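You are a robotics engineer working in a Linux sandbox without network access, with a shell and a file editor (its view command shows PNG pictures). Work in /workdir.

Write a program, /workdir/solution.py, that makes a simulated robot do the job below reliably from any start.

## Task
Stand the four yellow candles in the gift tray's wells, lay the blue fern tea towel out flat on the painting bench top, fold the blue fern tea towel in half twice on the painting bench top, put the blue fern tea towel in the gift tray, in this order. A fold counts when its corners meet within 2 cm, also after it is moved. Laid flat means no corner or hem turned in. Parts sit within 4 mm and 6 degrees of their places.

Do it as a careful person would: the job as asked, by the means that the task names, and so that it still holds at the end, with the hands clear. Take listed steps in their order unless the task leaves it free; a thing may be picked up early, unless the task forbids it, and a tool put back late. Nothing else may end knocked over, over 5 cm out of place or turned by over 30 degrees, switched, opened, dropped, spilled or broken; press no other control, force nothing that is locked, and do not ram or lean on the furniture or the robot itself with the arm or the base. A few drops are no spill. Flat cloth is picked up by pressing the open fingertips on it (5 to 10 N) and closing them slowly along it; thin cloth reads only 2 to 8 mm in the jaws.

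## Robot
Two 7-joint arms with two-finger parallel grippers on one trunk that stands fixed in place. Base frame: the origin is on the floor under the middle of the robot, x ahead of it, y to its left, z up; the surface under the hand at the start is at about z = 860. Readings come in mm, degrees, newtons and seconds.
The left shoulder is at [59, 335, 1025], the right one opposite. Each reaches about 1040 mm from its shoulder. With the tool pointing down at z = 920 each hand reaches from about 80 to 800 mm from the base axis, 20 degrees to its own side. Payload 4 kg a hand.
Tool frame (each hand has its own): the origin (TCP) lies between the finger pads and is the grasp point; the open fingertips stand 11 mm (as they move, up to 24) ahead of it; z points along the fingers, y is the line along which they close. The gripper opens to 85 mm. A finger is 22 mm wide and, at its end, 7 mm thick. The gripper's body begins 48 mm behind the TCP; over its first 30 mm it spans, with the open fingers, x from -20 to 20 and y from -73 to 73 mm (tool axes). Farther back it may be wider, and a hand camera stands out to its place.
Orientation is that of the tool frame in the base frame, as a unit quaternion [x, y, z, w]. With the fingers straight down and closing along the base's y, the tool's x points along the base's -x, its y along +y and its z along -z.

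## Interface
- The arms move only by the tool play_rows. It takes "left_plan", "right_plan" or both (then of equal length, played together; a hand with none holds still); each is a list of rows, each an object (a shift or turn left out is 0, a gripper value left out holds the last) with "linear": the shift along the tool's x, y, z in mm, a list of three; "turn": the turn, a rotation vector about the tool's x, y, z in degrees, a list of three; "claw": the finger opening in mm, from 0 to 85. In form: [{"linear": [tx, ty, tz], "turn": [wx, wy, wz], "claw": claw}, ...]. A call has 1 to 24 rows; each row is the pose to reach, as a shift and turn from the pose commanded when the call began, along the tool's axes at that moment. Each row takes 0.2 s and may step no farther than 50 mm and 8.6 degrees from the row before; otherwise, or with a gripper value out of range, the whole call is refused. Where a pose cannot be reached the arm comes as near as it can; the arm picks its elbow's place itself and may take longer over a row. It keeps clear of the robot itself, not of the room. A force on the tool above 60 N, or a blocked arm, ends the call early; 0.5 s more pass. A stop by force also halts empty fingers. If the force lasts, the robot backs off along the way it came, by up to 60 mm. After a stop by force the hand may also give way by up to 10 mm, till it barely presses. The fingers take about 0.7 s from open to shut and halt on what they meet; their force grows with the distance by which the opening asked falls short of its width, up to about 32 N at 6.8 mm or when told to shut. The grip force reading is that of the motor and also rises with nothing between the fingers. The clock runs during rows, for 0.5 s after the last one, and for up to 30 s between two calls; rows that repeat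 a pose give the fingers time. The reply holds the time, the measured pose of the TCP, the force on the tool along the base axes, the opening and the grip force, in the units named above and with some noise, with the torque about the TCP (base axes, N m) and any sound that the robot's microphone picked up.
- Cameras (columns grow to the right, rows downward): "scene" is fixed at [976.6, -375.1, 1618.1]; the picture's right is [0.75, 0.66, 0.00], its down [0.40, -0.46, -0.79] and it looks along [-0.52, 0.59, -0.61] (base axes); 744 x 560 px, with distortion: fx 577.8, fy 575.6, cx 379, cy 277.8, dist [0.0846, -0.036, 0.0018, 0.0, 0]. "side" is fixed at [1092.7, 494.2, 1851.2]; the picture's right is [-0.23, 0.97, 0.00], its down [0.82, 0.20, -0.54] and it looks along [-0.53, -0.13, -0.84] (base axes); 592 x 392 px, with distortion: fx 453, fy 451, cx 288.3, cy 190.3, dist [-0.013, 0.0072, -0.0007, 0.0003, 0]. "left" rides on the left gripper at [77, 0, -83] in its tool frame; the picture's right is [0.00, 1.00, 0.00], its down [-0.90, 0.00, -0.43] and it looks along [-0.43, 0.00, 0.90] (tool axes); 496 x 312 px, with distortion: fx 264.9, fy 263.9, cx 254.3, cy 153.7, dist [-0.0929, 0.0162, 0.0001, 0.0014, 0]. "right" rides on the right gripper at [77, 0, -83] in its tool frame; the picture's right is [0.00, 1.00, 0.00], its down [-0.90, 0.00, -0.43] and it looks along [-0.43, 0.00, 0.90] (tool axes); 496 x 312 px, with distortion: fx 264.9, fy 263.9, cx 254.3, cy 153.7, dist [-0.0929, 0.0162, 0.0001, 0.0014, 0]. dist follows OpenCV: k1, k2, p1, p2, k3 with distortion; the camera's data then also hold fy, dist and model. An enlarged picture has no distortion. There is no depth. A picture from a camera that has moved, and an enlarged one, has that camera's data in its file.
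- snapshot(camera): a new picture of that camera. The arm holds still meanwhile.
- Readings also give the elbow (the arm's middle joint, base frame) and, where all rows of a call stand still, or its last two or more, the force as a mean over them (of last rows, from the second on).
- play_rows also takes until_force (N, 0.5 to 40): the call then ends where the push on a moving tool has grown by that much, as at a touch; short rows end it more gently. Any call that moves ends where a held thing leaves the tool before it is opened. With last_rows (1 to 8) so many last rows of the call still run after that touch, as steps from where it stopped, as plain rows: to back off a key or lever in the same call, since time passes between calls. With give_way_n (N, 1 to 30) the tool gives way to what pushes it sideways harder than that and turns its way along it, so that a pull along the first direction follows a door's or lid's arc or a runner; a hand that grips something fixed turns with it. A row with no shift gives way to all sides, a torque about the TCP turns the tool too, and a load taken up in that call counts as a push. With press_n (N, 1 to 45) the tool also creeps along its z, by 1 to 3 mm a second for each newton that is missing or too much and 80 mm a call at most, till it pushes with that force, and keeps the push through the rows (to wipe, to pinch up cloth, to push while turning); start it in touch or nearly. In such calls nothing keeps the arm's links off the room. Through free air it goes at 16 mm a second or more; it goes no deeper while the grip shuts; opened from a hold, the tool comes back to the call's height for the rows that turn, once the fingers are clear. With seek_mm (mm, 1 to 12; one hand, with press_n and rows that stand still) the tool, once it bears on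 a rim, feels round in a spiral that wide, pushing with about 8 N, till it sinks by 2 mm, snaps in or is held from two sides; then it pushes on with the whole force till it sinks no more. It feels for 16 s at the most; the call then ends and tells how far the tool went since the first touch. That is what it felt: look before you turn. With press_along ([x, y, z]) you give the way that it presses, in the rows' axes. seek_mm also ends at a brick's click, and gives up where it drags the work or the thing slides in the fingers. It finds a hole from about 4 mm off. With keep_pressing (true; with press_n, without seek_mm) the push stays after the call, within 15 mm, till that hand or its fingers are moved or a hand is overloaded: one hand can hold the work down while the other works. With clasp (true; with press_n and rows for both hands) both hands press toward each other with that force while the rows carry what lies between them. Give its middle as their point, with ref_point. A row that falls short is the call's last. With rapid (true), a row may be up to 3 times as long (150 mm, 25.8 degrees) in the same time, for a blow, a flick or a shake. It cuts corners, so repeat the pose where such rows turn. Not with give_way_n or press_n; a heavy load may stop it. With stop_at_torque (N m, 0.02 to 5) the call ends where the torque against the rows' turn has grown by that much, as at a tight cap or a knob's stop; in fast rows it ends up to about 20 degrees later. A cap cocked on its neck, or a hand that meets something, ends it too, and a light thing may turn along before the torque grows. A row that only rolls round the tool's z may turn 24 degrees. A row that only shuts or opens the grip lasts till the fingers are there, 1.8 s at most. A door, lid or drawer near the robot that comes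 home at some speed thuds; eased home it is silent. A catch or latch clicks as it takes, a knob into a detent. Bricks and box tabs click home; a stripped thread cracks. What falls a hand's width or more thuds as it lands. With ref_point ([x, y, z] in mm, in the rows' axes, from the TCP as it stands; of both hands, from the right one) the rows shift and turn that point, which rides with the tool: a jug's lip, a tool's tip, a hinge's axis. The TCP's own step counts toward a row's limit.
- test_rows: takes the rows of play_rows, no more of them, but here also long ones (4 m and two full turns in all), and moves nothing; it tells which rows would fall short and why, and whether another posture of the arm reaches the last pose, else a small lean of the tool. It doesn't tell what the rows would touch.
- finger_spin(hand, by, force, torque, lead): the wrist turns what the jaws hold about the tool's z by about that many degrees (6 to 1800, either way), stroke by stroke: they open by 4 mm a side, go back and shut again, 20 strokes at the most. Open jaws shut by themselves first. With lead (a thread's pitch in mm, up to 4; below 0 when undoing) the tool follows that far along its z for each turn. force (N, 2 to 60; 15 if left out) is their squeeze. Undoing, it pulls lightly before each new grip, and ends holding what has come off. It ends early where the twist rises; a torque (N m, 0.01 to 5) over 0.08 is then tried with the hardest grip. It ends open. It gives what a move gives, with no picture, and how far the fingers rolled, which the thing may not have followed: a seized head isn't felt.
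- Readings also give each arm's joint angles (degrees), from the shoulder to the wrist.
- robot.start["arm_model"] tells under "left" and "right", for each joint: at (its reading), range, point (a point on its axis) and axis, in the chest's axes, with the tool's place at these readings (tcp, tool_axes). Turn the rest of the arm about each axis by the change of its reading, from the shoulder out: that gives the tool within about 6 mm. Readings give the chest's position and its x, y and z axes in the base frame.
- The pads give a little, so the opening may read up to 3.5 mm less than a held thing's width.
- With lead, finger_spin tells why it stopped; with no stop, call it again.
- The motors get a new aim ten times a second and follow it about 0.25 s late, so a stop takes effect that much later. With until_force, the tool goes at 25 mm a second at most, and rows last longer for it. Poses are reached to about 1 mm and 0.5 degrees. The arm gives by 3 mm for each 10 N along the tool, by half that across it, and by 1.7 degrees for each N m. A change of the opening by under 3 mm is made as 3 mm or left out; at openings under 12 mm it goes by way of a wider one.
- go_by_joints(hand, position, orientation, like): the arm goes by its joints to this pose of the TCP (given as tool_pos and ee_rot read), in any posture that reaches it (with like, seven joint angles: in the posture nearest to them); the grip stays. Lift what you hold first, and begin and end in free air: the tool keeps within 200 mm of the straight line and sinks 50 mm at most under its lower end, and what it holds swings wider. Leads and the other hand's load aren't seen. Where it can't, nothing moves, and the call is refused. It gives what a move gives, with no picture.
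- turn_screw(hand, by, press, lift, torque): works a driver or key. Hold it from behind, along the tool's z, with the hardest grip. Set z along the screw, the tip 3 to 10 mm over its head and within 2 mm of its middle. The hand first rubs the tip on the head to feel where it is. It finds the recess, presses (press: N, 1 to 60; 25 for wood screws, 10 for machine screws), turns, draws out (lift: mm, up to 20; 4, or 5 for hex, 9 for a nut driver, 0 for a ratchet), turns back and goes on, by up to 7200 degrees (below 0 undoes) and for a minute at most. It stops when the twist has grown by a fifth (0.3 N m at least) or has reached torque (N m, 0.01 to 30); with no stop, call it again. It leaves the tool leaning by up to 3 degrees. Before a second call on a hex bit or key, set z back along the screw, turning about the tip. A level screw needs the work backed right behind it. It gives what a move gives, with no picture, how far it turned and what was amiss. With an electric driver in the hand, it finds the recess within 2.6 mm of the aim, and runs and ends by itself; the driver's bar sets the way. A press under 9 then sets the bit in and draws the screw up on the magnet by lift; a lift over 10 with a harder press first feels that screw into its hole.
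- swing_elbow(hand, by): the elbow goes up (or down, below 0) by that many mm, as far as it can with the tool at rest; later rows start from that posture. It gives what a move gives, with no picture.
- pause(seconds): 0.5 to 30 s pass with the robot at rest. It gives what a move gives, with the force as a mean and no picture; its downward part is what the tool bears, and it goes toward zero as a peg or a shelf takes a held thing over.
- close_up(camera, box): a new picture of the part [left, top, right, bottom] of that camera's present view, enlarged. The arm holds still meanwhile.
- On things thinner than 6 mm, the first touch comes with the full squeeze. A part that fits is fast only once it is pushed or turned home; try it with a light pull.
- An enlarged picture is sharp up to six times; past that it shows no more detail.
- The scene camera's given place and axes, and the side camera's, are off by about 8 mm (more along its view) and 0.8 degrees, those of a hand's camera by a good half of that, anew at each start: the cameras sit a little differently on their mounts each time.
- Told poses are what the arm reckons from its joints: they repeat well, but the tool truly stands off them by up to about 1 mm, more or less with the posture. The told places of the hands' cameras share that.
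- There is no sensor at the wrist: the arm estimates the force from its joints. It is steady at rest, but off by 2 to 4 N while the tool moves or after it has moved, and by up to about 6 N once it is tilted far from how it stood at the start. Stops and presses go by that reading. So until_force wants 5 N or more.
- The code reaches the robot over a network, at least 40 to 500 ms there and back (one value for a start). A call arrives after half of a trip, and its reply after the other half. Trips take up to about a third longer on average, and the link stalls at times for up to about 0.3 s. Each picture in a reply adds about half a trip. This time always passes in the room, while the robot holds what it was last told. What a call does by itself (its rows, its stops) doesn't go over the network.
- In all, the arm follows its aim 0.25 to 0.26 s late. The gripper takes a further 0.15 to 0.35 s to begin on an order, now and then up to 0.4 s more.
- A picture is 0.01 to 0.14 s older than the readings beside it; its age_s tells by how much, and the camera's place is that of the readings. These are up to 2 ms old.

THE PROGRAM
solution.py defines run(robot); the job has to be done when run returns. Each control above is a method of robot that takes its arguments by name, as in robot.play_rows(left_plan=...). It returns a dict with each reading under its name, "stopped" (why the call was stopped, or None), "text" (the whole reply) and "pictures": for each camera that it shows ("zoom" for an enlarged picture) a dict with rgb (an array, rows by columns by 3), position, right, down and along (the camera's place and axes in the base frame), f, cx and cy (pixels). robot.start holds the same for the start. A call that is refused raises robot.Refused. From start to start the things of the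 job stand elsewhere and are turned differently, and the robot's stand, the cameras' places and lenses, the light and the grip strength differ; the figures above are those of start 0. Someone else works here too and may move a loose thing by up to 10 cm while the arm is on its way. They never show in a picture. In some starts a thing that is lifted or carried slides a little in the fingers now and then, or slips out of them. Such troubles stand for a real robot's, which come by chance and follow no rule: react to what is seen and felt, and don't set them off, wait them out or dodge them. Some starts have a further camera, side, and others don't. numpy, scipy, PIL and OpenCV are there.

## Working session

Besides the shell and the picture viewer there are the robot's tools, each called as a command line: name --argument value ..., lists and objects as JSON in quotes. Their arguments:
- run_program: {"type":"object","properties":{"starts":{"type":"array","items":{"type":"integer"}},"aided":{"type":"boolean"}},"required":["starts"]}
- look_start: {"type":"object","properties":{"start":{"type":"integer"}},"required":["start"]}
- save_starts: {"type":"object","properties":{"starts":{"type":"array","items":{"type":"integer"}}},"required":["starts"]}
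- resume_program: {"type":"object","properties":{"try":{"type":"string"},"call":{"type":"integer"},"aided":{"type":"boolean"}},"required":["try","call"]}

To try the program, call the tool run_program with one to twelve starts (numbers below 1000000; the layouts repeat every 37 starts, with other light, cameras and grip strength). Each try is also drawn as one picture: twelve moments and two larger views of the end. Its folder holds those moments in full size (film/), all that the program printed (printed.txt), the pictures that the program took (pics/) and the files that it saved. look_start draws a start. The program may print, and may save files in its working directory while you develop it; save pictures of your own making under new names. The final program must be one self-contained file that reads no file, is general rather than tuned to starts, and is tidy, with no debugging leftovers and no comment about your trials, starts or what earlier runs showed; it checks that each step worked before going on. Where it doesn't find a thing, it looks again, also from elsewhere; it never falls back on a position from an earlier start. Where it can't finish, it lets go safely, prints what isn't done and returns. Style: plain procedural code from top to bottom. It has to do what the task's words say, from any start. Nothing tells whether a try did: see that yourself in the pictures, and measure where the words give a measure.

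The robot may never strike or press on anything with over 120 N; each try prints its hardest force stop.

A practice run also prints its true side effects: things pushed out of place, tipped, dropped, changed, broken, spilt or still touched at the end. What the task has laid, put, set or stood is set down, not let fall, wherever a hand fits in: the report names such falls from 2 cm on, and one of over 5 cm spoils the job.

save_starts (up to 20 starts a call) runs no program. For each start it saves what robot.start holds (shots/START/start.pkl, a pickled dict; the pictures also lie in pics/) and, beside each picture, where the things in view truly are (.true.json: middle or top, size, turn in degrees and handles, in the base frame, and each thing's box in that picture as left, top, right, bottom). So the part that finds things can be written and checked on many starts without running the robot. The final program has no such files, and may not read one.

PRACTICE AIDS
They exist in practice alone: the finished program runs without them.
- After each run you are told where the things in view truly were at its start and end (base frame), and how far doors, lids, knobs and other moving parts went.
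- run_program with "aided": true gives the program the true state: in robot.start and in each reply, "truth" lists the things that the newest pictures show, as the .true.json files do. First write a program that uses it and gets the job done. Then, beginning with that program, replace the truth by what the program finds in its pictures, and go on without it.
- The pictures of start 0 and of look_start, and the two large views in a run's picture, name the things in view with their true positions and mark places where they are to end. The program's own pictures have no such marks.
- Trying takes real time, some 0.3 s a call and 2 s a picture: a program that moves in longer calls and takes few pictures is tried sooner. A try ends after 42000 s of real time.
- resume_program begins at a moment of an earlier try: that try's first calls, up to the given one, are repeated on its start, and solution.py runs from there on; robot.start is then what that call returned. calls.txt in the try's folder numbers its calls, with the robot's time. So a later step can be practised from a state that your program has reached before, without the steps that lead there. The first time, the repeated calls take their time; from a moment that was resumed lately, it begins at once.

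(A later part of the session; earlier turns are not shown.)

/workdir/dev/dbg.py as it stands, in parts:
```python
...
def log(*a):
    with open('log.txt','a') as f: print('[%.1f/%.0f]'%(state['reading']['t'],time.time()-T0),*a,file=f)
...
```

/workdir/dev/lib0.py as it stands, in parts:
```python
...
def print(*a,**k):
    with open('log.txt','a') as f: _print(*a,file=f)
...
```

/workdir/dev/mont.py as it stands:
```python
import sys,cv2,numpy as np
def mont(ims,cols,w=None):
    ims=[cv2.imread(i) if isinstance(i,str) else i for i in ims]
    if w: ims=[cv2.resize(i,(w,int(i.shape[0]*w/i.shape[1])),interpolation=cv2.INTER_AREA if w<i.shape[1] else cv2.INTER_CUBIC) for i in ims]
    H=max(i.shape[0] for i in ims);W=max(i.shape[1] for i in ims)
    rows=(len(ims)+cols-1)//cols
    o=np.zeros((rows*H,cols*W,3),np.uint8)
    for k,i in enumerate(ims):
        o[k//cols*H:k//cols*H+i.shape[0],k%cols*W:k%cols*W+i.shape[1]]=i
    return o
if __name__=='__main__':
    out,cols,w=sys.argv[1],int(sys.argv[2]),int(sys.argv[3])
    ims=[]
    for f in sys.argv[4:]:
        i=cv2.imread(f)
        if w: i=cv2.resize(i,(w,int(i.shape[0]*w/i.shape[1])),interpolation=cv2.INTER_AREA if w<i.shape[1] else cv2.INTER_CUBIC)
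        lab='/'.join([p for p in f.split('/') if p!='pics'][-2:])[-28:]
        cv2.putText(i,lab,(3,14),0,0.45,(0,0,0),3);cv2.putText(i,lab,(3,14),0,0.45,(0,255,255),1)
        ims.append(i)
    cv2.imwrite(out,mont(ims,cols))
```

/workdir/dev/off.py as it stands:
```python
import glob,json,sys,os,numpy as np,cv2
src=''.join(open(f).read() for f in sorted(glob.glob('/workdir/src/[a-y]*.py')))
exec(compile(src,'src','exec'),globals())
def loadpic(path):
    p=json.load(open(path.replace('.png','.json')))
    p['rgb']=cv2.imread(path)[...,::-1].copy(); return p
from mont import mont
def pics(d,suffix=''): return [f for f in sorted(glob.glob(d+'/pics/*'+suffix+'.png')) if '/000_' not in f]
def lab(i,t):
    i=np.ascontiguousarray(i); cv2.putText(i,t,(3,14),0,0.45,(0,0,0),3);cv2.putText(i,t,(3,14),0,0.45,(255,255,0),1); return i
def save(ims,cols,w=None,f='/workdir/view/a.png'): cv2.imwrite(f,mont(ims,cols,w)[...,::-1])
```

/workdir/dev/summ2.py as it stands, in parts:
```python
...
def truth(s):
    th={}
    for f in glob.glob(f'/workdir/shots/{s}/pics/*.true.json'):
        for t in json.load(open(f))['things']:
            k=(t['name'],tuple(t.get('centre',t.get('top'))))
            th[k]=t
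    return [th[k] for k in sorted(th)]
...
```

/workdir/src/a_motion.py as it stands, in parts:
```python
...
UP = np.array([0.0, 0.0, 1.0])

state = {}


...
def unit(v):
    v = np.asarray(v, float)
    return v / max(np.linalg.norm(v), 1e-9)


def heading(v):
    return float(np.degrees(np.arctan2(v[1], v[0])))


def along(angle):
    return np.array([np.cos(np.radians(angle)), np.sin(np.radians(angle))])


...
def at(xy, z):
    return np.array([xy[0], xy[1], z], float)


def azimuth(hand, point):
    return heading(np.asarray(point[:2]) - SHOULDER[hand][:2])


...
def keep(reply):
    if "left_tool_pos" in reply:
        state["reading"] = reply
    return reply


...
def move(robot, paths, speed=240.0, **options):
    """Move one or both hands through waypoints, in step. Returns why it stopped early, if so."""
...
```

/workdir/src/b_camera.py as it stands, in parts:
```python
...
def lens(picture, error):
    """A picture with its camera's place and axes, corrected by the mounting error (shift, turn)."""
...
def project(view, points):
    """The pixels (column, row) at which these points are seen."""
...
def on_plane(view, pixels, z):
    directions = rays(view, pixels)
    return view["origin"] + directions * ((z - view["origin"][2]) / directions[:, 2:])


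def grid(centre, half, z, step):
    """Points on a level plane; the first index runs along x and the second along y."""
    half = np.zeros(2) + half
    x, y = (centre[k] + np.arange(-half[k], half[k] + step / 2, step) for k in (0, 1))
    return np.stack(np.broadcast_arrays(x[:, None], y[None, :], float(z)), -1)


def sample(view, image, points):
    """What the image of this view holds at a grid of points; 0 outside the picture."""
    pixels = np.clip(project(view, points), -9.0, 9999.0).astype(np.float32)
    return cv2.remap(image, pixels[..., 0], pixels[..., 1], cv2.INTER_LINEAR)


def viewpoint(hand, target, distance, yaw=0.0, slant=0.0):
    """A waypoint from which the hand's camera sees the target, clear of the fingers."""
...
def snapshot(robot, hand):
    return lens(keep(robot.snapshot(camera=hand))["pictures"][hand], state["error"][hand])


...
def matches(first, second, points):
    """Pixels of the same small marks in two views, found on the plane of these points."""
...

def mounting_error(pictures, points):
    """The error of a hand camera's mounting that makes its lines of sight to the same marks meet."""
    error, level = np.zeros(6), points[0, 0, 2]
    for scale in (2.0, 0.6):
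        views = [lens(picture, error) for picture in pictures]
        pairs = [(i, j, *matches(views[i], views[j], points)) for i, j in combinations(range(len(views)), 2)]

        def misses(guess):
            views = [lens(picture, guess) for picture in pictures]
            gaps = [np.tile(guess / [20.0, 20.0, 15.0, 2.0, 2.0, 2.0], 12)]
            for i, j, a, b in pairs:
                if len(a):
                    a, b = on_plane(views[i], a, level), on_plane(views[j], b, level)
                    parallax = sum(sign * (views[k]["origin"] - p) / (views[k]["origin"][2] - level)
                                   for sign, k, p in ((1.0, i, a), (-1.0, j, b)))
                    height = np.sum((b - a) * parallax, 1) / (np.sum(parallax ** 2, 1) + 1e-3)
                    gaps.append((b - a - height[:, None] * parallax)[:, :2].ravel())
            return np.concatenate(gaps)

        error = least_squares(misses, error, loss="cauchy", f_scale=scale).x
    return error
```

```bash
cd /workdir; python3 - <<'E'
s=open('src/b_camera.py').read()
i=s.index('def mounting_error(')
s=s[:i]+'''def mounting_error(pictures, points, error):
    """The error of a hand camera's mounting that brings the marks of all pictures together on the plane."""
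    level = points[0, 0, 2]
    for scale in (2.0, 0.7):
        views = [lens(picture, error) for picture in pictures]
        pairs = [(i, j, *matches(views[i], views[j], points)) for i, j in combinations(range(len(views)), 2)]

        def misses(guess):
            views = [lens(picture, guess) for picture in pictures]
            gaps = [(on_plane(views[i], a, level) - on_plane(views[j], b, level))[:, :2].ravel()
                    for i, j, a, b in pairs if len(a)]
            return np.concatenate(gaps + [np.tile(guess / [24.0, 24.0, 36.0, 3.0, 3.0, 3.0], 30)])

        error = least_squares(misses, error, loss="cauchy", f_scale=scale).x
    return error

'''
open('src/b_camera.py','w').write(s)
E
cat > dev/c1.py <<'E'
from off import *
import time
np.set_printoptions(suppress=True,precision=2,linewidth=160)
ims=[]
for s in (0,1,2,4,19,29,33,27):
    d=f'runs/010_start{s}'; T=json.load(open(d+'/truth.json'))
    h='right' if s==1 else 'left'; sg=1 if h=='left' else -1
    P=[loadpic(f) for f in pics(d,h)][1:3]
    pts=grid([520,400*sg],260,860,1.2)
    e=mounting_error(P,pts,np.zeros(6))
    tr=[t for t in T if t['name']=='gift tray' and 'centre' in t][0]['centre']
    Z=pics(d,'zoom'); out=[]
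    for f in (Z[0],Z[1],Z[-1]):
        v=lens(loadpic(f),e); 
        g=grid([tr[0],tr[1]-93],(125,40),884,0.5)
        im=sample(v,v['rgb'],g); 
        for k in range(4): cv2.circle(im,(80,int(250+(k-1.5)*58*2)),38,(0,255,0),1)
        ims.append(im)
    v=lens(loadpic(Z[1]),e); rgb=cv2.GaussianBlur(v['rgb'],(0,0),2).astype(float)
    c=[t['centre'] for t in T if 'votive' in t['name']]
    def col(p): u=project(v,p).astype(int); r,g,b=rgb[np.clip(u[1],0,311),np.clip(u[0],0,495)]; return np.log([r/b,r/g]),int(r)
    print(s,e,'wood',*col([tr[0]+50,tr[1]-235,860]),'tray',*col([tr[0],tr[1],872]),'strip',*col([tr[0],tr[1]-93,884]),'candle',*col(np.array(c[1])+[0,0,15]))
save(ims,12,130)
E
python3 dev/c1.py
```

```text
0 [-1.89  1.73  0.83 -0.2   0.17  0.02] wood [0.72 0.28] 144 tray [0.56 0.2 ] 206 strip [0.88 0.35] 193 candle [1.4 0.3] 211
1 [-1.73  0.69  0.58 -0.04  0.    0.01] wood [0.7  0.26] 147 tray [0.59 0.21] 186 strip [0.89 0.36] 173 candle [1.43 0.3 ] 180
2 [-1.85 -0.95  0.81  0.22  0.36  0.07] wood [1.58 0.38] 116 tray [0.58 0.22] 201 strip [0.89 0.36] 188 candle [1.6  0.33] 193
4 [-0.33  1.07  0.5  -0.1  -0.04 -0.01] wood [0.67 0.25] 151 tray [0.6 0.2] 193 strip [0.87 0.35] 188 candle [1.48 0.31] 197
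19 [ 0.88 -0.71  1.81  0.04 -0.39 -0.05] wood [1.64 0.37] 212 tray [0.67 0.26] 221 strip [0.98 0.41] 205 candle [1.72 0.38] 202
29 [ 0.99  1.41  1.3  -0.01 -0.41 -0.05] wood [0.86 0.34] 160 tray [0.74 0.28] 209 strip [1.03 0.43] 194 candle [1.73 0.38] 204
33 [ 5.67 -0.17  2.87 -0.04 -0.11 -0.04] wood [0.83 0.31] 89 tray [0.56 0.2 ] 184 strip [0.87 0.35] 170 candle [1.44 0.31] 189
27 [ 0.37  0.81  1.98  0.11  0.09 -0.04] wood [1.52 0.32] 192 tray [0.57 0.2 ] 204 strip [0.9  0.35] 185 candle [1.48 0.31] 194
```

View /workdir/view/a.png

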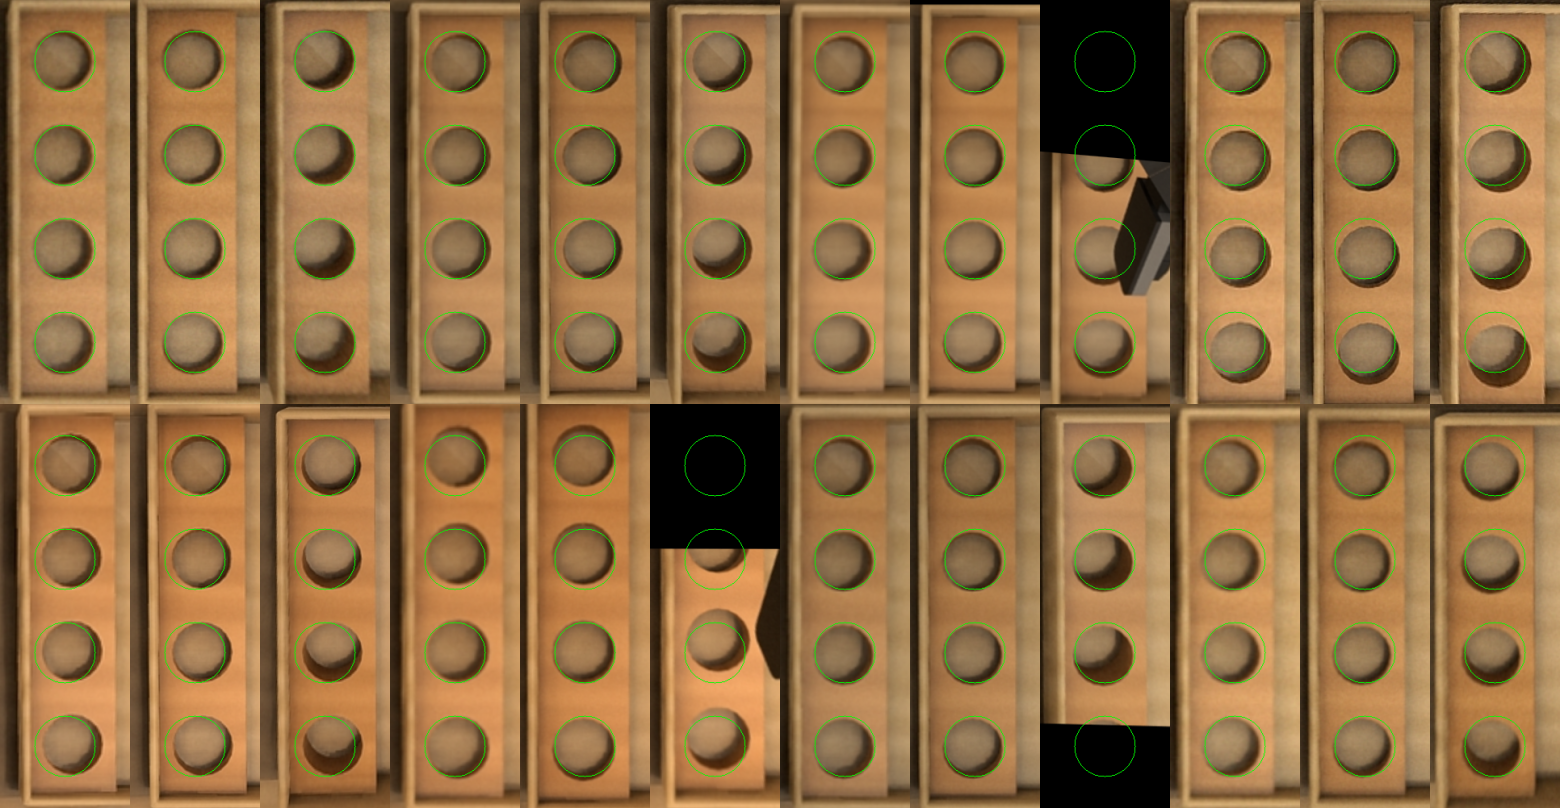

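```bash
cd /workdir; sed -i 's/for scale in (2.0, 0.7):/for scale in (6.0, 0.7):/; s/\[np.tile(guess \/ \[24.0, 24.0, 36.0, 3.0, 3.0, 3.0\], 30)\]/[np.tile(guess \/ [40.0, 40.0, 60.0, 5.0, 5.0, 5.0], 20)]/' src/b_camera.py; cat > dev/c3.py <<'E'
from off import *
np.set_printoptions(suppress=True,precision=1,linewidth=160)
for s in (0,1,2,4,19,29,33,27):
    d=f'runs/010_start{s}'
    h='right' if s==1 else 'left'; sg=1 if h=='left' else -1
    P=[loadpic(f) for f in pics(d,h)][1:3]
    pts=grid([520,400*sg],260,860,1.2)
    e=mounting_error(P,pts,np.zeros(6))
    for ee in (np.zeros(6),e):
        V=[lens(p,ee) for p in P]; a,b=matches(*V,pts)
        D=on_plane(V[1],b,860)-on_plane(V[0],a,860)
        print(s,ee.round(2).tolist(),len(a),np.median(D,0)[:2],np.std(D,0)[:2],V[0]['origin']-V[1]['origin'])
E
python3 dev/c3.py; cat runs/010_start29/calls.txt | head -12; cat runs/010_start29/pics/007_left.json runs/010_start29/pics/011_left.json
```

```text
0 [0.0, 0.0, 0.0, 0.0, 0.0, 0.0] 7 [-1.5 -5.5] [0.5 0.6] [ 1.  -1.3 -0.6]
0 [-2.31, 1.84, 1.56, -0.17, 0.23, 0.03] 6 [-0.1  0. ] [0.4 0.5] [-3.3 -5.2 -0.6]
1 [0.0, 0.0, 0.0, 0.0, 0.0, 0.0] 5 [3.2 1.7] [1.8 1. ] [-2.7  0.4 -0.5]
1 [-1.74, 0.71, 1.26, -0.14, -0.06, -0.03] 5 [-1.2 -1.4] [2.  1.4] [ 0.6  2.1 -0.5]
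2 [0.0, 0.0, 0.0, 0.0, 0.0, 0.0] 35 [1.7 4. ] [1.8 0.6] [ 0.2 -0.8  1.4]
2 [-2.06, -1.18, 3.1, 0.24, 0.38, 0.15] 30 [ 0.1 -0.1] [1.6 0.6] [-3.7  0.5  1.4]
4 [0.0, 0.0, 0.0, 0.0, 0.0, 0.0] 3 [-1.3 -3.1] [0.5 0.7] [-1.9 -2.5  0.4]
4 [1.16, 1.34, 1.02, -0.01, -0.17, -0.03] 5 [-0.5 -0.5] [0.5 4.8] [ 0.3 -5.3  0.4]
19 [0.0, 0.0, 0.0, 0.0, 0.0, 0.0] 43 [-3.2  1.2] [2.2 1.1] [ 0.6 -0.9 -0.2]
19 [2.76, -0.73, 6.43, 0.15, -0.66, -0.15] 45 [ 0.2 -0.1] [1.7 0.9] [ 5.8 -1.3 -0.2]
29 [0.0, 0.0, 0.0, 0.0, 0.0, 0.0] 25 [-2.6 -3.1] [0.8 1. ] [ 1.3 -1.9 -0.6]
29 [2.06, 1.02, 3.95, -0.01, -0.6, -0.05] 27 [0.  0.1] [0.6 1. ] [ 5.1 -4.9 -0.6]
33 [0.0, 0.0, 0.0, 0.0, 0.0, 0.0] 69 [ 9.4 -1. ] [1.6 0.7] [ 0.7 -1.3  0.1]
33 [4.89, -1.99, 7.57, -0.24, 0.02, -0.1] 66 [-0.1  0.1] [1.5 0.9] [9.9 0.4 0.1]
27 [0.0, 0.0, 0.0, 0.0, 0.0, 0.0] 33 [ 1.5 -1.3] [0.9 4.3] [-0.2  1.3 -0.3]
27 [-0.6, -1.5, 1.76, -0.25, 0.22, 0.0] 28 [ 0.2 -0.6] [0.6 3.6] [-1.3  3.6 -0.3]
1 3.5 s play_rows
2 6.2 s play_rows
3 6.5 s snapshot
4 7.1 s snapshot
5 10.2 s play_rows
6 10.6 s snapshot
7 11.2 s snapshot
8 16.2 s play_rows
9 16.6 s snapshot
10 17.1 s snapshot
11 20.3 s play_rows
12 20.7 s snapshot
{"position": [519.2, 397.8, 1190.5], "right": [0.9398, -0.3419, -0.005], "down": [-0.3377, -0.9306, 0.1414], "along": [-0.053, -0.1312, -0.9899], "f": 264.9, "cx": 254.3, "cy": 153.7, "fy": 263.9, "dist": [-0.0929, 0.0162, 0.0001, 0.0014, 0], "model": "radial", "age_s": 0.034}{"position": [517.9, 399.7, 1191.1], "right": [-0.9397, -0.342, -0.0042], "down": [-0.3391, 0.9298, 0.1431], "along": [-0.0451, 0.1359, -0.9897], "f": 264.9, "cx": 254.3, "cy": 153.7, "fy": 263.9, "dist": [-0.0929, 0.0162, 0.0001, 0.0014, 0], "model": "radial", "age_s": 0.024}
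```

```bash
cd /workdir; cat > dev/c4.py <<'E'
from off import *
np.set_printoptions(suppress=True,precision=1,linewidth=160)
def well(v,c,z=884):
    g=grid(c,34,z,0.5); im=sample(v,v['rgb'],g).astype(np.float32)
    if (im.sum(2)==0).mean()>0.1: return None
    L=np.log(im[...,0]+10); r=np.hypot(*np.mgrid[-44:45,-44:45])*0.5
    k=np.exp(-(r-20.2)**2/1.2);k/=k.sum(); k2=np.exp(-(r-17.8)**2/1.2); k-=k2/k2.sum()
    R=cv2.filter2D(L,-1,k)[44:-44,44:-44]; i=np.unravel_index(R.argmax(),R.shape)
    return (np.array(i)-24)*0.5 if R.max()>0.12 else None
for s in (2,4,19,29,33,27):
    d=f'runs/010_start{s}'; T=json.load(open(d+'/truth.json'))
    tr=[t for t in T if t['name']=='gift tray' and 'centre' in t][0]['centre']
    print(s)
    for f in pics(d,'left')+pics(d,'zoom'):
        v=lens(loadpic(f),np.zeros(6)); 
        o=[well(v,[tr[0]+(k-1.5)*58.5,tr[1]-93]) for k in range(4)]
        if sum(x is not None for x in o)>1: print('  ',f[-12:],(v['origin']-[tr[0],tr[1]-93,884]).round(),'yaw %d'%heading(-v['axes'][:,1]),*o)
E
python3 dev/c4.py
```

```text
2
   004_left.png [ 48. 199. 478.] yaw 0 [-0.5  2.5] [-1.5  2. ] [-2.5  2. ] [-3.   1.5]
   007_left.png [ 27. 172. 309.] yaw 69 [ 0. -2.] [ 0. -2.] [-1. -2.] [ 12. -12.]
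   014_left.png [-111.  151.  277.] yaw 0 [0. 2.] [-1.  2.] [-2.5  2. ] [-4.5  2. ]
   018_left.png [  1. -68. 378.] yaw 0 [ 1. -1.] [ 0.  -1.5] [-0.5 -2. ] [-1.5 -2.5]
   019_zoom.png [  1. -68. 378.] yaw 0 [ 0.5 -1. ] [-0.5 -1.5] [-1. -2.] [-2.  -2.5]
   021_zoom.png [  1.   1. 298.] yaw 0 [ 0.5 -1. ] [-0.5 -1.5] [-1.5 -2. ] [-2.5 -2. ]
   031_zoom.png [-25. -28. 204.] yaw 0 None None [ 1.5 -0.5] [ 0.5 -1.5]
4
   004_left.png [  47. -297.  477.] yaw 0 [5.5 4.5] [6.  4.5] [6.5 5. ] [6.5 4.5]
   018_left.png [  2. -66. 376.] yaw 0 [5. 3.] [6. 3.] [7. 3.] [8. 3.]
   019_zoom.png [  1. -66. 376.] yaw 0 [4.5 2.5] [5.5 2.5] [6.5 3. ] [7.5 3. ]
   021_zoom.png [  1.   4. 297.] yaw 0 [3.5 2. ] [5.  1.5] [6.5 1.5] [8. 2.]
   026_zoom.png [-109.  -97.  256.] yaw 1 [3.5 3. ] [6. 3.] [8.  2.5] [10.   2.5]
19
   004_left.png [-55. 203. 478.] yaw 0 [0.5 1. ] [0.5 1.5] [0. 2.] [0. 2.]
   007_left.png [-75. 175. 308.] yaw 70 [0.  1.5] [1. 1.] [0. 1.] [0.5 1.5]
   014_left.png [-213.  154.  276.] yaw 0 [1. 2.] [1. 2.] [1.  2.5] None
   018_left.png [  1. -65. 377.] yaw 0 [-1.   1.5] [-1.  2.] [-1.5  2. ] [-2.   2.5]
   019_zoom.png [  1. -66. 377.] yaw 0 [-1.5  1.5] [-1.5  2. ] [-2.   2.5] [-2.5  3. ]
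   021_zoom.png [  0.   5. 298.] yaw 0 [-1.  2.] [-1.   2.5] [-1.5  2.5] [-1.5  3.5]
   028_zoom.png [-148.   32.  255.] yaw 0 [-1.   2.5] [-1.  3.] [-1.5  3. ] [-2.  3.]
29
   004_left.png [ 44. 103. 477.] yaw 0 [-3.5 -6. ] [-2. -6.] [-0.5 -6. ] [ 0.5 -6. ]
   007_left.png [ 24.  71. 306.] yaw 70 [-4.5 -3. ] [-2. -3.] [ 0. -3.] [ 2.5 -3. ]
   011_left.png [ 23.  73. 307.] yaw -69 [-7.5 -6.5] [-4.5 -6.5] [-2.5 -6. ] [ 0. -6.]
   014_left.png [-115.   51.  277.] yaw 0 [-4.5 -5.5] [-1.5 -5.5] [ 1.  -5.5] [ 3.5 -5.5]
   018_left.png [ -1. -68. 377.] yaw 0 [-3.  0.] [-1.  0.] [0.5 0. ] [2. 0.]
   019_zoom.png [ -1. -68. 377.] yaw 0 [-3.5  0. ] [-1.5  0. ] [0. 0.] [2. 0.]
   022_zoom.png [ -1.   2. 296.] yaw 0 [-4. -2.] [-1.5 -2.5] [ 0.5 -2.5] [ 3. -2.]
   032_zoom.png [-20. -53. 209.] yaw 0 None None [-7.  2.] [-4.  2.]
33
   004_left.png [ -4.  54. 476.] yaw 0 [2.5 4. ] [2.5 4. ] [2.5 4. ] [2.  4.5]
   007_left.png [-23.  21. 307.] yaw 69 [-2.   0.5] [-2.5  0. ] [-2.5  0.5] [-3.  1.]
   011_left.png [-24.  22. 307.] yaw -69 [ 6.5 -0.5] [ 6.5 -0.5] [6. 0.] [6.5 0. ]
   014_left.png [-161.    1.  276.] yaw 0 [2.5 3. ] [2.5 3.5] [3.  3.5] [3. 4.]
   018_left.png [  2. -69. 377.] yaw 0 [2.  3.5] [1.5 3.5] [1.5 4. ] [1.5 4. ]
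   019_zoom.png [  1. -69. 376.] yaw 0 [2.  3.5] [1.5 3.5] [1.5 4. ] [1.5 4. ]
   021_zoom.png [  1.   3. 296.] yaw 0 [2.  2.5] [1.5 3. ] [1.5 3. ] [1.5 3. ]
   028_zoom.png [-160. -108.  214.] yaw 0 [2.5 4.5] [3.  4.5] [3.5 5. ] None
27
   004_left.png [-54. 252. 477.] yaw 0 [2.5 1.5] [1.5 2. ] [0.5 2.5] [-1.   2.5]
   007_left.png [-76. 223. 307.] yaw 70 [0.  4.5] None [-8. -5.] [-3.  6.]
   014_left.png [-212.  198.  276.] yaw 0 [4. 0.] [3.  0.5] [2. 1.] None
   018_left.png [ -1. -68. 378.] yaw 0 [ 3.  -2.5] [ 2.5 -2.5] [ 1.5 -2.5] [ 0.5 -2.5]
   019_zoom.png [ -1. -68. 378.] yaw 0 [ 2.5 -2.5] [ 1.5 -2.5] [ 1.  -2.5] [ 0.  -2.5]
   021_zoom.png [ -1.   2. 298.] yaw 0 [ 3.5 -2.5] [ 2.5 -2.5] [ 1.5 -2. ] [ 0.5 -2. ]
   023_zoom.png [-144.   40.  258.] yaw 0 [ 3.5 -2.5] [ 3.  -2.5] [ 2.5 -2.5] [ 1. -2.]
```

```bash
cd /workdir
python3 - <<'E'
s=open('/workdir/src/b_camera.py').read()
i=s.index('def mounting_error(')
s=s[:i]+'''def mounting_error(pictures, error, level, pair_up):
    """The error of a hand camera's mounting that brings the marks of all pictures together on a level plane."""
    for scale in (6.0, 0.7):
        views = [lens(picture, error) for picture in pictures]
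        pairs = [(i, j, *pair_up(views[i], views[j])) for i, j in combinations(range(len(views)), 2)]

        def misses(guess):
            views = [lens(picture, guess) for picture in pictures]
            gaps = [(on_plane(views[i], a, level) - on_plane(views[j], b, level))[:, :2].ravel()
                    for i, j, a, b in pairs if len(a)]
            return np.concatenate(gaps + [np.tile(guess / [40.0, 40.0, 80.0, 5.0, 5.0, 5.0], 10)])

        error = least_squares(misses, error, loss="cauchy", f_scale=scale).x
    return error


def calibrate(robot, hand, target, pair_up, shifts=()):
    """Look at the target with the hand turned both ways, and from beside it, to learn how its camera sits."""
    pictures = []
    for yaw, shift in [(65.0, 0.0), *((0.0, shift) for shift in shifts), (-65.0, 0.0)]:
        move(robot, {hand: viewpoint(hand, target + [0.0, shift, 0.0], 330.0, yaw + azimuth(hand, target) / 2)})
        pictures.append(keep(robot.snapshot(camera=hand))["pictures"][hand])
    state["error"][hand] = mounting_error(pictures, state["error"][hand], target[2], pair_up)

'''
open('/workdir/src/b_camera.py','w').write(s)
E
cat > src/c_see.py <<'E'

# ---------------------------------------------------------------- colours

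def tones(view):
    """Each pixel's red, green and blue as logarithms, less those of the wood in the same picture."""
    colour = np.log(cv2.GaussianBlur(view["rgb"].astype(np.float32), (0, 0), 0.6) + 8.0)
    warmth = colour[..., 0] - colour[..., 2]
    wood = (warmth > 0.35) & (warmth < 1.0) & (colour[..., 0] > 4.5) & (colour[..., 0] - colour[..., 1] < 0.45)
    usual = np.median(colour[wood], 0) if wood.sum() > 500 else np.log([188.0, 150.0, 100.0])
    return np.moveaxis(colour - usual.astype(np.float32), -1, 0)


def yellow(view):
    red, green, blue = tones(view)
    return ((green - blue > 0.33) & (red - green < 0.2) & (red > -1.1)).astype(np.float32)


def disc(radius):
    steps = np.arange(-np.ceil(radius), np.ceil(radius) + 1)
    return (np.hypot(steps[:, None], steps) <= radius).astype(np.uint8)


# ---------------------------------------------------------------- finding the wells and the candles

def hollowness(view, points):
    """How much each point looks like the middle of an empty well: darker inside the rim on all sides."""
    step = points[1, 0, 0] - points[0, 0, 0]
    red = sample(view, tones(view)[0], points)
    offsets = grid((0.0, 0.0), np.ceil(25.0 / step) * step, 0.0, step)
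    radius, bearing = np.linalg.norm(offsets, axis=2), np.arctan2(offsets[..., 1], offsets[..., 0])
    spread = 0.7 + 0.5 * step
    sides = []
    for side in np.radians(np.arange(0, 360, 60)):
        outer, inner = (np.exp(-((radius - WELL_RADIUS - sign * 1.2 * spread) / spread) ** 2) * (np.cos(bearing - side) > 0.8)
                        for sign in (1.0, -1.0))
        sides.append(cv2.filter2D(red, -1, outer / outer.sum() - inner / inner.sum()))
    return np.mean(np.sort(np.minimum(sides, 0.5), axis=0)[:4 if step > 1.0 else 6], axis=0)


def find_wells(view, near, half=260.0):
    """The middles of the four wells and which of them are empty; None where the row does not show."""
    step = 1.5
    points = grid(near, half, RACK, step)
    empty = np.clip(hollowness(view, points) / 0.14, 0.0, 1.0)
    tops = sample(view, yellow(view), points + UP * (TRAY_FLOOR + CANDLE_LENGTH - RACK))
    filled = cv2.filter2D(tops, -1, disc(14.0 / step) / disc(14.0 / step).sum())
    either = cv2.dilate(np.maximum(empty, 0.7 * filled ** 2), disc(2.0)) + 0.1 * empty
    spots = np.argwhere(empty > 0.6) if empty.max() > 0.6 else np.zeros((0, 2), int)
    spots = np.concatenate([spots, np.argwhere((filled > 0.95)[::2, ::2]) * 2])[:3000]
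    rows = np.array([[(k - slot) * WELL_PITCH / step * along(angle) for k in range(4)]
                     for angle in np.arange(-90.0, 90.0, 1.5) for slot in (0, 1, 2, 3)])
    if not len(spots):
        return None
    cells = np.clip(spots[:, None, None] + np.round(rows).astype(int), 0, np.array(either.shape) - 1)
    scores = either[cells[..., 0], cells[..., 1]]
    scores = scores.sum(2) + scores.min(2)
    spot, row = np.unravel_index(scores.argmax(), scores.shape)
    if scores[spot, row] < 3.1:
        return None
    wells = points[0, 0] + np.column_stack([(spots[spot] + rows[row]) * step, np.zeros(4)])
    free = filled[tuple(cells[spot, row].T)] < 0.6
    for k in np.flatnonzero(free):
        wells[k] = well_middle(view, wells[k])[0]
    return wells, free


def well_middle(view, guess):
    """The middle of the empty well near this guess, and how plainly it shows."""
    points = grid(guess, 34.0, RACK, 0.5)
    score = hollowness(view, points)[50:-50, 50:-50]
    best = np.unravel_index(score.argmax(), score.shape)
    return points[50:-50, 50:-50][best], score[best]


def same_wells(first, second, near):
    """Pixels of the wells in two views."""
    found = [find_wells(view, near) for view in (first, second)]
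    if found[0] is None or found[1] is None:
        return np.zeros((0, 2)), np.zeros((0, 2))
    pairs = [(a, b) for a in found[0][0] for b in found[1][0] if np.linalg.norm(a - b) < 25.0]
    return tuple(project(view, np.reshape(pairs, (-1, 2, 3))[:, k]) for k, view in enumerate((first, second)))


def candle_spots(view, near, half=420.0):
    """Rough places of all that is yellow and of a candle's width."""
    step = 2.0
    points = grid(near, half, BENCH + 40.0, step)
    mask = (sample(view, yellow(view), points) > 0.5).astype(np.uint8)
    depth = cv2.distanceTransform(mask, cv2.DIST_L2, 5) * step
    blobs = ndimage.label(mask)[0]
    spots = []
    for blob in np.unique(blobs[depth > 11.0]):
        inside = np.where(blobs == blob, depth, 0.0)
        if inside.max() > 27.0 or (blobs == blob).sum() * step ** 2 > 9000.0:
            continue
        while inside.max() > 11.0:
            ridge = points[(inside > inside.max() - 3.0) & (np.linalg.norm(points - points[np.unravel_index(inside.argmax(), inside.shape)], axis=2) < 26.0)]
            spots.append(ridge.mean(0))
            inside[np.linalg.norm(points - spots[-1], axis=2) < 38.0] = 0.0
    return spots


def candle_rims(middle, axis):
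    """Points round both ends of a candle."""
    across = unit(np.cross(axis, [0.6, 0.0, 0.8] if abs(axis[2]) > 0.9 else UP))
    ring = np.array([along(angle) for angle in range(0, 360, 10)]) @ [across, np.cross(axis, across)]
    return np.concatenate([middle + CANDLE_RADIUS * ring + end * axis * CANDLE_LENGTH / 2 for end in (-1.0, 1.0)])


def fit_candle(view, near):
    """The middle and the axis (toward the wick) of the candle nearest to this point, or None."""
    blobs, count = ndimage.label(cv2.morphologyEx(yellow(view), cv2.MORPH_OPEN, disc(3.0)))
    shapes = [np.argwhere(blobs == blob)[:, ::-1] for blob in range(1, count + 1)]
    shapes = [shape for shape in shapes if len(shape) > 400]
    if not shapes:
        return None
    shape = min(shapes, key=lambda pixels: np.linalg.norm(pixels - project(view, near), axis=1).min())
    directions = np.array([along(angle) for angle in range(0, 360, 15)])
    extent = (shape @ directions.T).max(0)
    pixel = np.linalg.norm(near - view["origin"]) / view["matrix"][0, 0]
    flat = on_plane(view, shape[::7], BENCH + CANDLE_RADIUS)[:, :2]
    lengthwise = heading(np.linalg.eigh(np.cov(flat.T))[1][:, 1])
    fits = []
    for upright, z in ((True, BENCH + 4.0 + CANDLE_LENGTH / 2), (False, BENCH + CANDLE_RADIUS)):

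        def placed(guess):
            return at(guess, z), UP if upright else at(along(guess[2]), 0.0)

        def misses(guess):
            outline = (project(view, candle_rims(*placed(guess))) @ directions.T).max(0)
            return np.append((outline - extent) * pixel + guess[3], guess[3])

        fit = least_squares(misses, [*flat.mean(0), lengthwise, 0.0], loss="soft_l1")
        fits.append((np.sqrt(np.mean(fit.fun ** 2)), *placed(fit.x)))
    miss, middle, axis = min(fits, key=lambda fit: fit[0])
    if miss > 3.0:
        return None
    if axis[2] < 0.5 and wick_shows(view, middle, -axis) > wick_shows(view, middle, axis):
        axis = -axis
    return middle, axis


def wick_shows(view, middle, axis):
    """How plainly a pale thread stands out from this end of a lying candle."""
    out, across = np.meshgrid(np.arange(32.5, 37.0, 0.5), np.arange(-7.0, 7.1, 0.4), indexing="ij")
    points = middle + out[..., None] * axis + across[..., None] * np.cross(UP, axis)
    pale = sample(view, tones(view)[2], points).mean(0)
    return np.max(pale[8:-8] - np.maximum(pale[:-16], pale[16:]))

E
python3 - <<'E'
s=open('/workdir/src/a_motion.py').read()
s=s.replace('state = {}\n','''BENCH = 860.0
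TRAY_FLOOR, RACK, TRAY_RIM = BENCH + 12.0, BENCH + 24.0, BENCH + 34.0      # the rack is the strip with the wells
WELL_RADIUS, WELL_PITCH = 19.0, 58.5
CANDLE_RADIUS, CANDLE_LENGTH = 17.5, 60.0

state = {}
''',1)
open('/workdir/src/a_motion.py','w').write(s)
E
cat > dev/c5.py <<'E'
from off import *
import time
np.set_printoptions(suppress=True,precision=1,linewidth=200)
for s in (0,1,2,4,19,29,33,27):
    d=f'runs/010_start{s}'; T=json.load(open(d+'/truth.json'))
    tr=np.array([t for t in T if t['name']=='gift tray' and 'centre' in t][0]['centre'])
    C=np.array([t['centre'] for t in T if 'votive' in t['name']])
    W=np.array([[tr[0]+(k-1.5)*58.5,tr[1]-93,884] for k in range(4)])
    h='right' if s==1 else 'left'
    print(s,end=' ');t=time.time()
    for f in pics(d,'left')[:1]+pics(d,'right')[:1]:
        v=lens(loadpic(f),np.zeros(6)); w=find_wells(v,at(v['origin'],884),(260,480))
        print(None if w is None else (np.abs(w[0]-W).max().round(1),w[1].sum()),end=' ')
    P=[loadpic(f) for f in pics(d,h)]
    e=mounting_error(P,np.zeros(6),884,lambda a,b:same_wells(a,b,W.mean(0)))
    v=lens(P[-1],e); w=find_wells(v,W.mean(0)); print('e',e,(w[0]-W)[:,:2].ravel(),'%.1fs'%(time.time()-t))
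    S=candle_spots(v,W.mean(0)); print('   spots',[int(np.linalg.norm((C-p)[:,:2],axis=1).min()) for p in S],end=' ')
    L=[c for c in T if 'votive' in c['name'] and c['tilt']>45]
    for f,c in zip(pics(d,'zoom')[2:-1],L):
        v=lens(loadpic(f),e); m,a=fit_candle(v,np.array(c['centre'])); print('|',(m-c['centre'])[:2],int(heading(a)),'%.2f %.2f'%(wick_shows(v,m,a),wick_shows(v,m,-a)),end='')
    v=lens(loadpic(pics(d,'zoom')[0]),e)
    for c in C[C[:,2]>890]:
        r=fit_candle(v,c); print(' S',None if r is None else ((r[0]-c)[:2].round(1).tolist(),int(r[1][2])),end='')
    print()
E
python3 dev/c5.py
```

```text
0 (np.float64(4.6), np.int64(4)) (np.float64(688.4), np.int64(4)) e [ 1.8  5.3  3.8 -0.7 -0.3  0.2] [-6.2 -3.  -6.8 -3.  -6.8 -3.  -7.2 -3. ] 8.8s
   spots [0, 9, 8, 11] | [-6.8 -3.1] -90 0.48 -0.00| [-6.6 -3.6] -96 0.72 0.01 S ([-7.5, -3.8], 1) S ([-5.5, -3.8], 1)
1 (np.float64(311.2), np.int64(4)) (np.float64(4.0), np.int64(4)) e [0. 0. 0. 0. 0. 0.] [-356.8  172.  -356.8  172.  -340.8  189.  -355.2  176.5] 7.7s
   spots [7, 7, 1, 10] | [0.5 4.1] -84 0.69 -0.01 S ([0.2, 1.7], 1) S ([1.0, 1.6], 1) S ([0.6, 2.0], 1)
2 (np.float64(3.1), np.int64(4)) (np.float64(696.1), np.int64(4)) e [-0.7 -0.2 -4.2  0.3  0.4 -0.3] [ 2.2 -2.5  2.2 -2.5  1.8 -2.5  1.8 -2.5] 8.6s
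   spots [5, 1, 2, 30] | [ 1.8 -1.3] -96 0.65 -0.04| [ 1.8 -1.9] -93 0.61 -0.00| [ 0.5 -3. ] -3 0.57 0.01 S ([-1.0, -2.7], 1)
4 (np.float64(6.6), np.int64(4)) (np.float64(684.8), np.int64(4)) e [-0.  -0.3  7.1 -0.1 -0.3 -0.1] [5.2 3.5 4.8 4.  5.2 4.  4.8 4. ] 6.6s
   spots [1, 2, 2, 10] | [5.6 4.3] -88 0.72 0.03 S ([2.4, 2.1], 1) S ([4.2, 2.4], 1) S ([5.8, 2.3], 1)
19 (np.float64(2.0), np.int64(4)) (np.float64(942.2), np.int64(4)) e [20.7 -0.  -7.1 -0.2 -2.   0.1] [-3.2 -3.  -1.8 -3.5 -0.8 -3.5  0.2 -3.5] 7.8s
   spots [5, 2, 9, 7] | [-1.7 -9. ] -86 0.95 -0.02| [-1.4 -9. ] -86 0.75 -0.01 S ([-5.0, -6.9], 1) S ([-1.2, -7.9], 1)
29 (np.float64(6.2), np.int64(4)) (np.float64(1142.7), np.int64(4)) e [ 0.2 -0.8 12.2 -0.1 -0.3  0. ] [-1.8 -1.  -1.8 -1.  -2.2 -1.  -2.2 -1. ] 8.5s
   spots [4, 3] | [-2.1  0.3] -92 0.75 -0.01| [-2.2 -0.1] -87 0.79 -0.02| [-2.4 -1.4] 1 0.52 -0.01 S ([-1.5, -1.2], 1)
33 (np.float64(4.6), np.int64(4)) (np.float64(804.4), np.int64(4)) e [ 2.7 -0.3  1.1 -0.1  0.3  0. ] [ 1.2 -2.   1.2 -2.   0.8 -1.5  0.2 -1.5] 8.6s
   spots [7, 2, 2, 0] | [ 1.5 -0.2] -95 0.75 -0.04| [ 1.6 -0.4] -92 0.61 0.00 S ([2.7, -1.7], 1) S ([2.9, -1.2], 1)
27 (np.float64(2.8), np.int64(4)) (np.float64(908.9), np.int64(4)) e [-2.6  5.1 -1.3  0.6  0.5  0.3] [ 2.2 -3.5  1.8 -3.5  0.8 -3.5  0.2 -3.5] 7.5s
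   spots [4, 4, 1, 5]  S ([-0.9, -3.1], 1) S ([-0.4, -3.3], 1) S ([1.0, -3.3], 1) S ([2.2, -3.0], 1)
```

```bash
cd /workdir; cat > dev/c6.py <<'E'
from off import *
np.set_printoptions(suppress=True,precision=2,linewidth=200)
def ring(a,b,step):
    k=disc(b/step).astype(np.float32); i=disc(a/step); p=(len(k)-len(i))//2
    if a>0: k[p:len(k)-p,p:len(k)-p]-=i
    return k/k.sum()
for s in (0,1,2,4,19,29,33,27):
    d=f'runs/010_start{s}'; T=json.load(open(d+'/truth.json'))
    tr=np.array([t for t in T if t['name']=='gift tray' and 'centre' in t][0]['centre'])
    W=np.array([[tr[0]+(k-1.5)*58.5,tr[1]-93,884] for k in range(4)])
    h='right' if s==1 else 'left'
    for f in (pics(d,h)[0],pics(d,h)[-1]):
        v=lens(loadpic(f),np.zeros(6)); pts=grid(W.mean(0),150,884,1.5); H=hollowness(v,pts); r,g,b=tones(v)
        o=sample(v,r-g,pts); R=sample(v,r,pts)
        O=cv2.filter2D(o,-1,ring(21,25,1.5)); I=cv2.filter2D(o,-1,ring(0,10,1.5)); B=cv2.filter2D(R,-1,ring(21,25,1.5)); 
        out=[]
        for w in W:
            m=np.linalg.norm(pts-w,axis=2)<10; i=np.unravel_index(np.where(m,H,-9).argmax(),H.shape); out.append([H[i],O[i],O[i]-I[i],B[i]])
        print(s,np.min(out,0),np.max(out,0))
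E
python3 dev/c6.py
```

```text
0 [ 0.16  0.03  0.03 -0.06] [0.24 0.09 0.09 0.2 ]
0 [0.23 0.06 0.1  0.11] [0.27 0.11 0.13 0.21]
1 [0.21 0.05 0.04 0.06] [0.25 0.09 0.09 0.16]
1 [0.24 0.06 0.09 0.06] [0.27 0.11 0.13 0.17]
2 [ 0.19  0.12  0.12 -0.  ] [0.22 0.13 0.14 0.08]
2 [0.22 0.06 0.1  0.07] [0.25 0.11 0.13 0.2 ]
4 [0.28 0.06 0.05 0.11] [0.31 0.1  0.1  0.2 ]
4 [0.28 0.06 0.1  0.12] [0.32 0.11 0.13 0.2 ]
19 [0.21 0.11 0.13 0.03] [0.25 0.12 0.13 0.1 ]
19 [0.25 0.05 0.09 0.14] [0.28 0.11 0.13 0.2 ]
29 [ 0.2   0.1   0.12 -0.  ] [0.22 0.12 0.13 0.09]
29 [0.23 0.06 0.1  0.09] [0.27 0.11 0.13 0.2 ]
33 [0.16 0.1  0.13 0.02] [0.2  0.12 0.14 0.12]
33 [0.23 0.06 0.1  0.1 ] [0.27 0.11 0.13 0.2 ]
27 [ 0.17  0.12  0.12 -0.04] [0.2  0.13 0.13 0.02]
27 [0.21 0.06 0.1  0.06] [0.24 0.11 0.13 0.17]
```

```bash
cd /workdir; python3 - <<'E'
s=open('/workdir/src/c_see.py').read()
i=s.index('def hollowness'); j=s.index('def same_wells')
s=s[:i]+'''def hollowness(view, points):
    """How much each point looks like the middle of an empty well: an orange rim, darker within on all sides."""
    step = points[1, 0, 0] - points[0, 0, 0]
    red, green, _ = tones(view)
    light, orange = sample(view, red + 2.0, points) - 2.0, sample(view, red - green, points)
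    offsets = grid((0.0, 0.0), np.ceil(25.0 / step) * step, 0.0, step)
    radius, bearing = np.linalg.norm(offsets, axis=2), np.arctan2(offsets[..., 1], offsets[..., 0])
    spread = 0.7 + 0.5 * step
    outer, inner = (np.exp(-((radius - WELL_RADIUS - sign * 1.2 * spread) / spread) ** 2) for sign in (1.0, -1.0))

    def mean(image, weights):
        return cv2.filter2D(image, -1, weights / weights.sum())

    sides = [np.cos(bearing - side) > 0.8 for side in np.radians(np.arange(0, 360, 60))]
    drops = np.sort([mean(light, outer * side) - mean(light, inner * side) for side in sides], axis=0)
    likely = (mean(light, outer) > -0.4) & (mean(light, radius < 10.0) > -0.8)
    likely &= mean(orange, outer) > np.maximum(mean(orange, radius < 10.0) + 0.01, -0.01)
    return likely * np.mean(np.minimum(drops[:3 if step > 1.0 else 6], 0.5), axis=0)


def find_wells(view, near, half=260.0):
    """The middles of the four wells and which of them are empty; None where their row does not show."""
    step = 1.5
    points = grid(near, half, RACK, step)
    empty = np.clip(hollowness(view, points) / 0.12, 0.0, 1.0)
    tops = sample(view, yellow(view), points + UP * (TRAY_FLOOR + CANDLE_LENGTH - RACK))
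    filled = cv2.filter2D(tops, -1, disc(14.0 / step) / disc(14.0 / step).sum())
    either = cv2.dilate(np.maximum(empty, 0.7 * filled ** 2), disc(2.0)) + 0.1 * empty
    spots = np.concatenate([np.argwhere(empty > 0.7), 3 * np.argwhere(filled[::3, ::3] > 0.95)])[:2000]
    if not len(spots):
        return None
    rows = np.array([[(k - slot) * WELL_PITCH / step * along(angle) for k in range(4)]
                     for angle in np.arange(-90.0, 90.0, 1.5) for slot in range(4)])
    cells = np.clip(spots[:, None, None] + np.round(rows).astype(int), 0, np.array(either.shape) - 1)
    scores = either[cells[..., 0], cells[..., 1]]
    scores = scores.sum(2) * (scores.min(2) > 0.5)
    spot, row = np.unravel_index(scores.argmax(), scores.shape)
    if scores[spot, row] == 0.0:
        return None
    wells = points[tuple(cells[spot, row].T)]
    free = filled[tuple(cells[spot, row].T)] < 0.6
    for k in np.flatnonzero(free):
        wells[k] = well_middle(view, wells[k])[0]
    return wells, free


def well_middle(view, guess):
    """The middle of the empty well near this guess, and how plainly it shows."""
    points = grid(guess, 34.0, RACK, 0.5)
    score = hollowness(view, points)[50:-50, 50:-50]
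    best = np.unravel_index(score.argmax(), score.shape)
    return points[50:-50, 50:-50][best], score[best]


'''+s[j:]
open('/workdir/src/c_see.py','w').write(s)
E
python3 dev/c5.py | grep -v spots | sed 's/np.float64//g; s/np.int64//g'
```

```text
0 ((4.6), (4)) None e [ 0.1 -0.1  1.1 -0.4 -0.3  0.2] [ 1.2 -1.5  0.8 -1.5  0.8 -1.5  0.8 -1. ] 13.3s
1 None ((4.0), (4)) e [ 0.   0.1 -2.2 -0.1 -0.5 -0.1] [1.8 5.  1.2 5.  1.2 5.5 0.8 5.5] 12.7s
2 ((3.1), (4)) None e [-0.4 -1.1 -3.9  0.3  0.4 -0.3] [ 3.2 -3.   3.2 -3.   2.8 -3.   2.8 -3. ] 10.2s
4 ((6.6), (4)) None e [-0.  -0.3  8.1 -0.  -0.5 -0.2] [5.8 4.  5.2 4.5 5.2 4.5 4.8 5. ] 9.1s
19 ((2.4), (4)) None e [ 0.   0.  -0.   0.  -0.3  0.4] [-0.8  4.  -0.8  4.  -1.2  4.  -1.2  3.5] 9.0s
29 ((6.2), (4)) None e [ 0.4 -1.1 12.4 -0.2 -0.3  0.1] [-1.8 -1.  -1.8 -1.  -2.2 -1.  -2.8 -1. ] 12.0s
33 ((4.6), (4)) None e [ 2.8  0.3  0.3 -0.   0.3  0.5] [ 2.2 -1.   1.8 -1.5  1.2 -2.   1.2 -2. ] 11.7s
27 ((2.8), (4)) None e [ 0.   0.2 -3.8  0.4  0.4  0.2] [ 5.8 -4.5  5.2 -4.5  4.8 -4.5  4.2 -4.5] 8.4s
```

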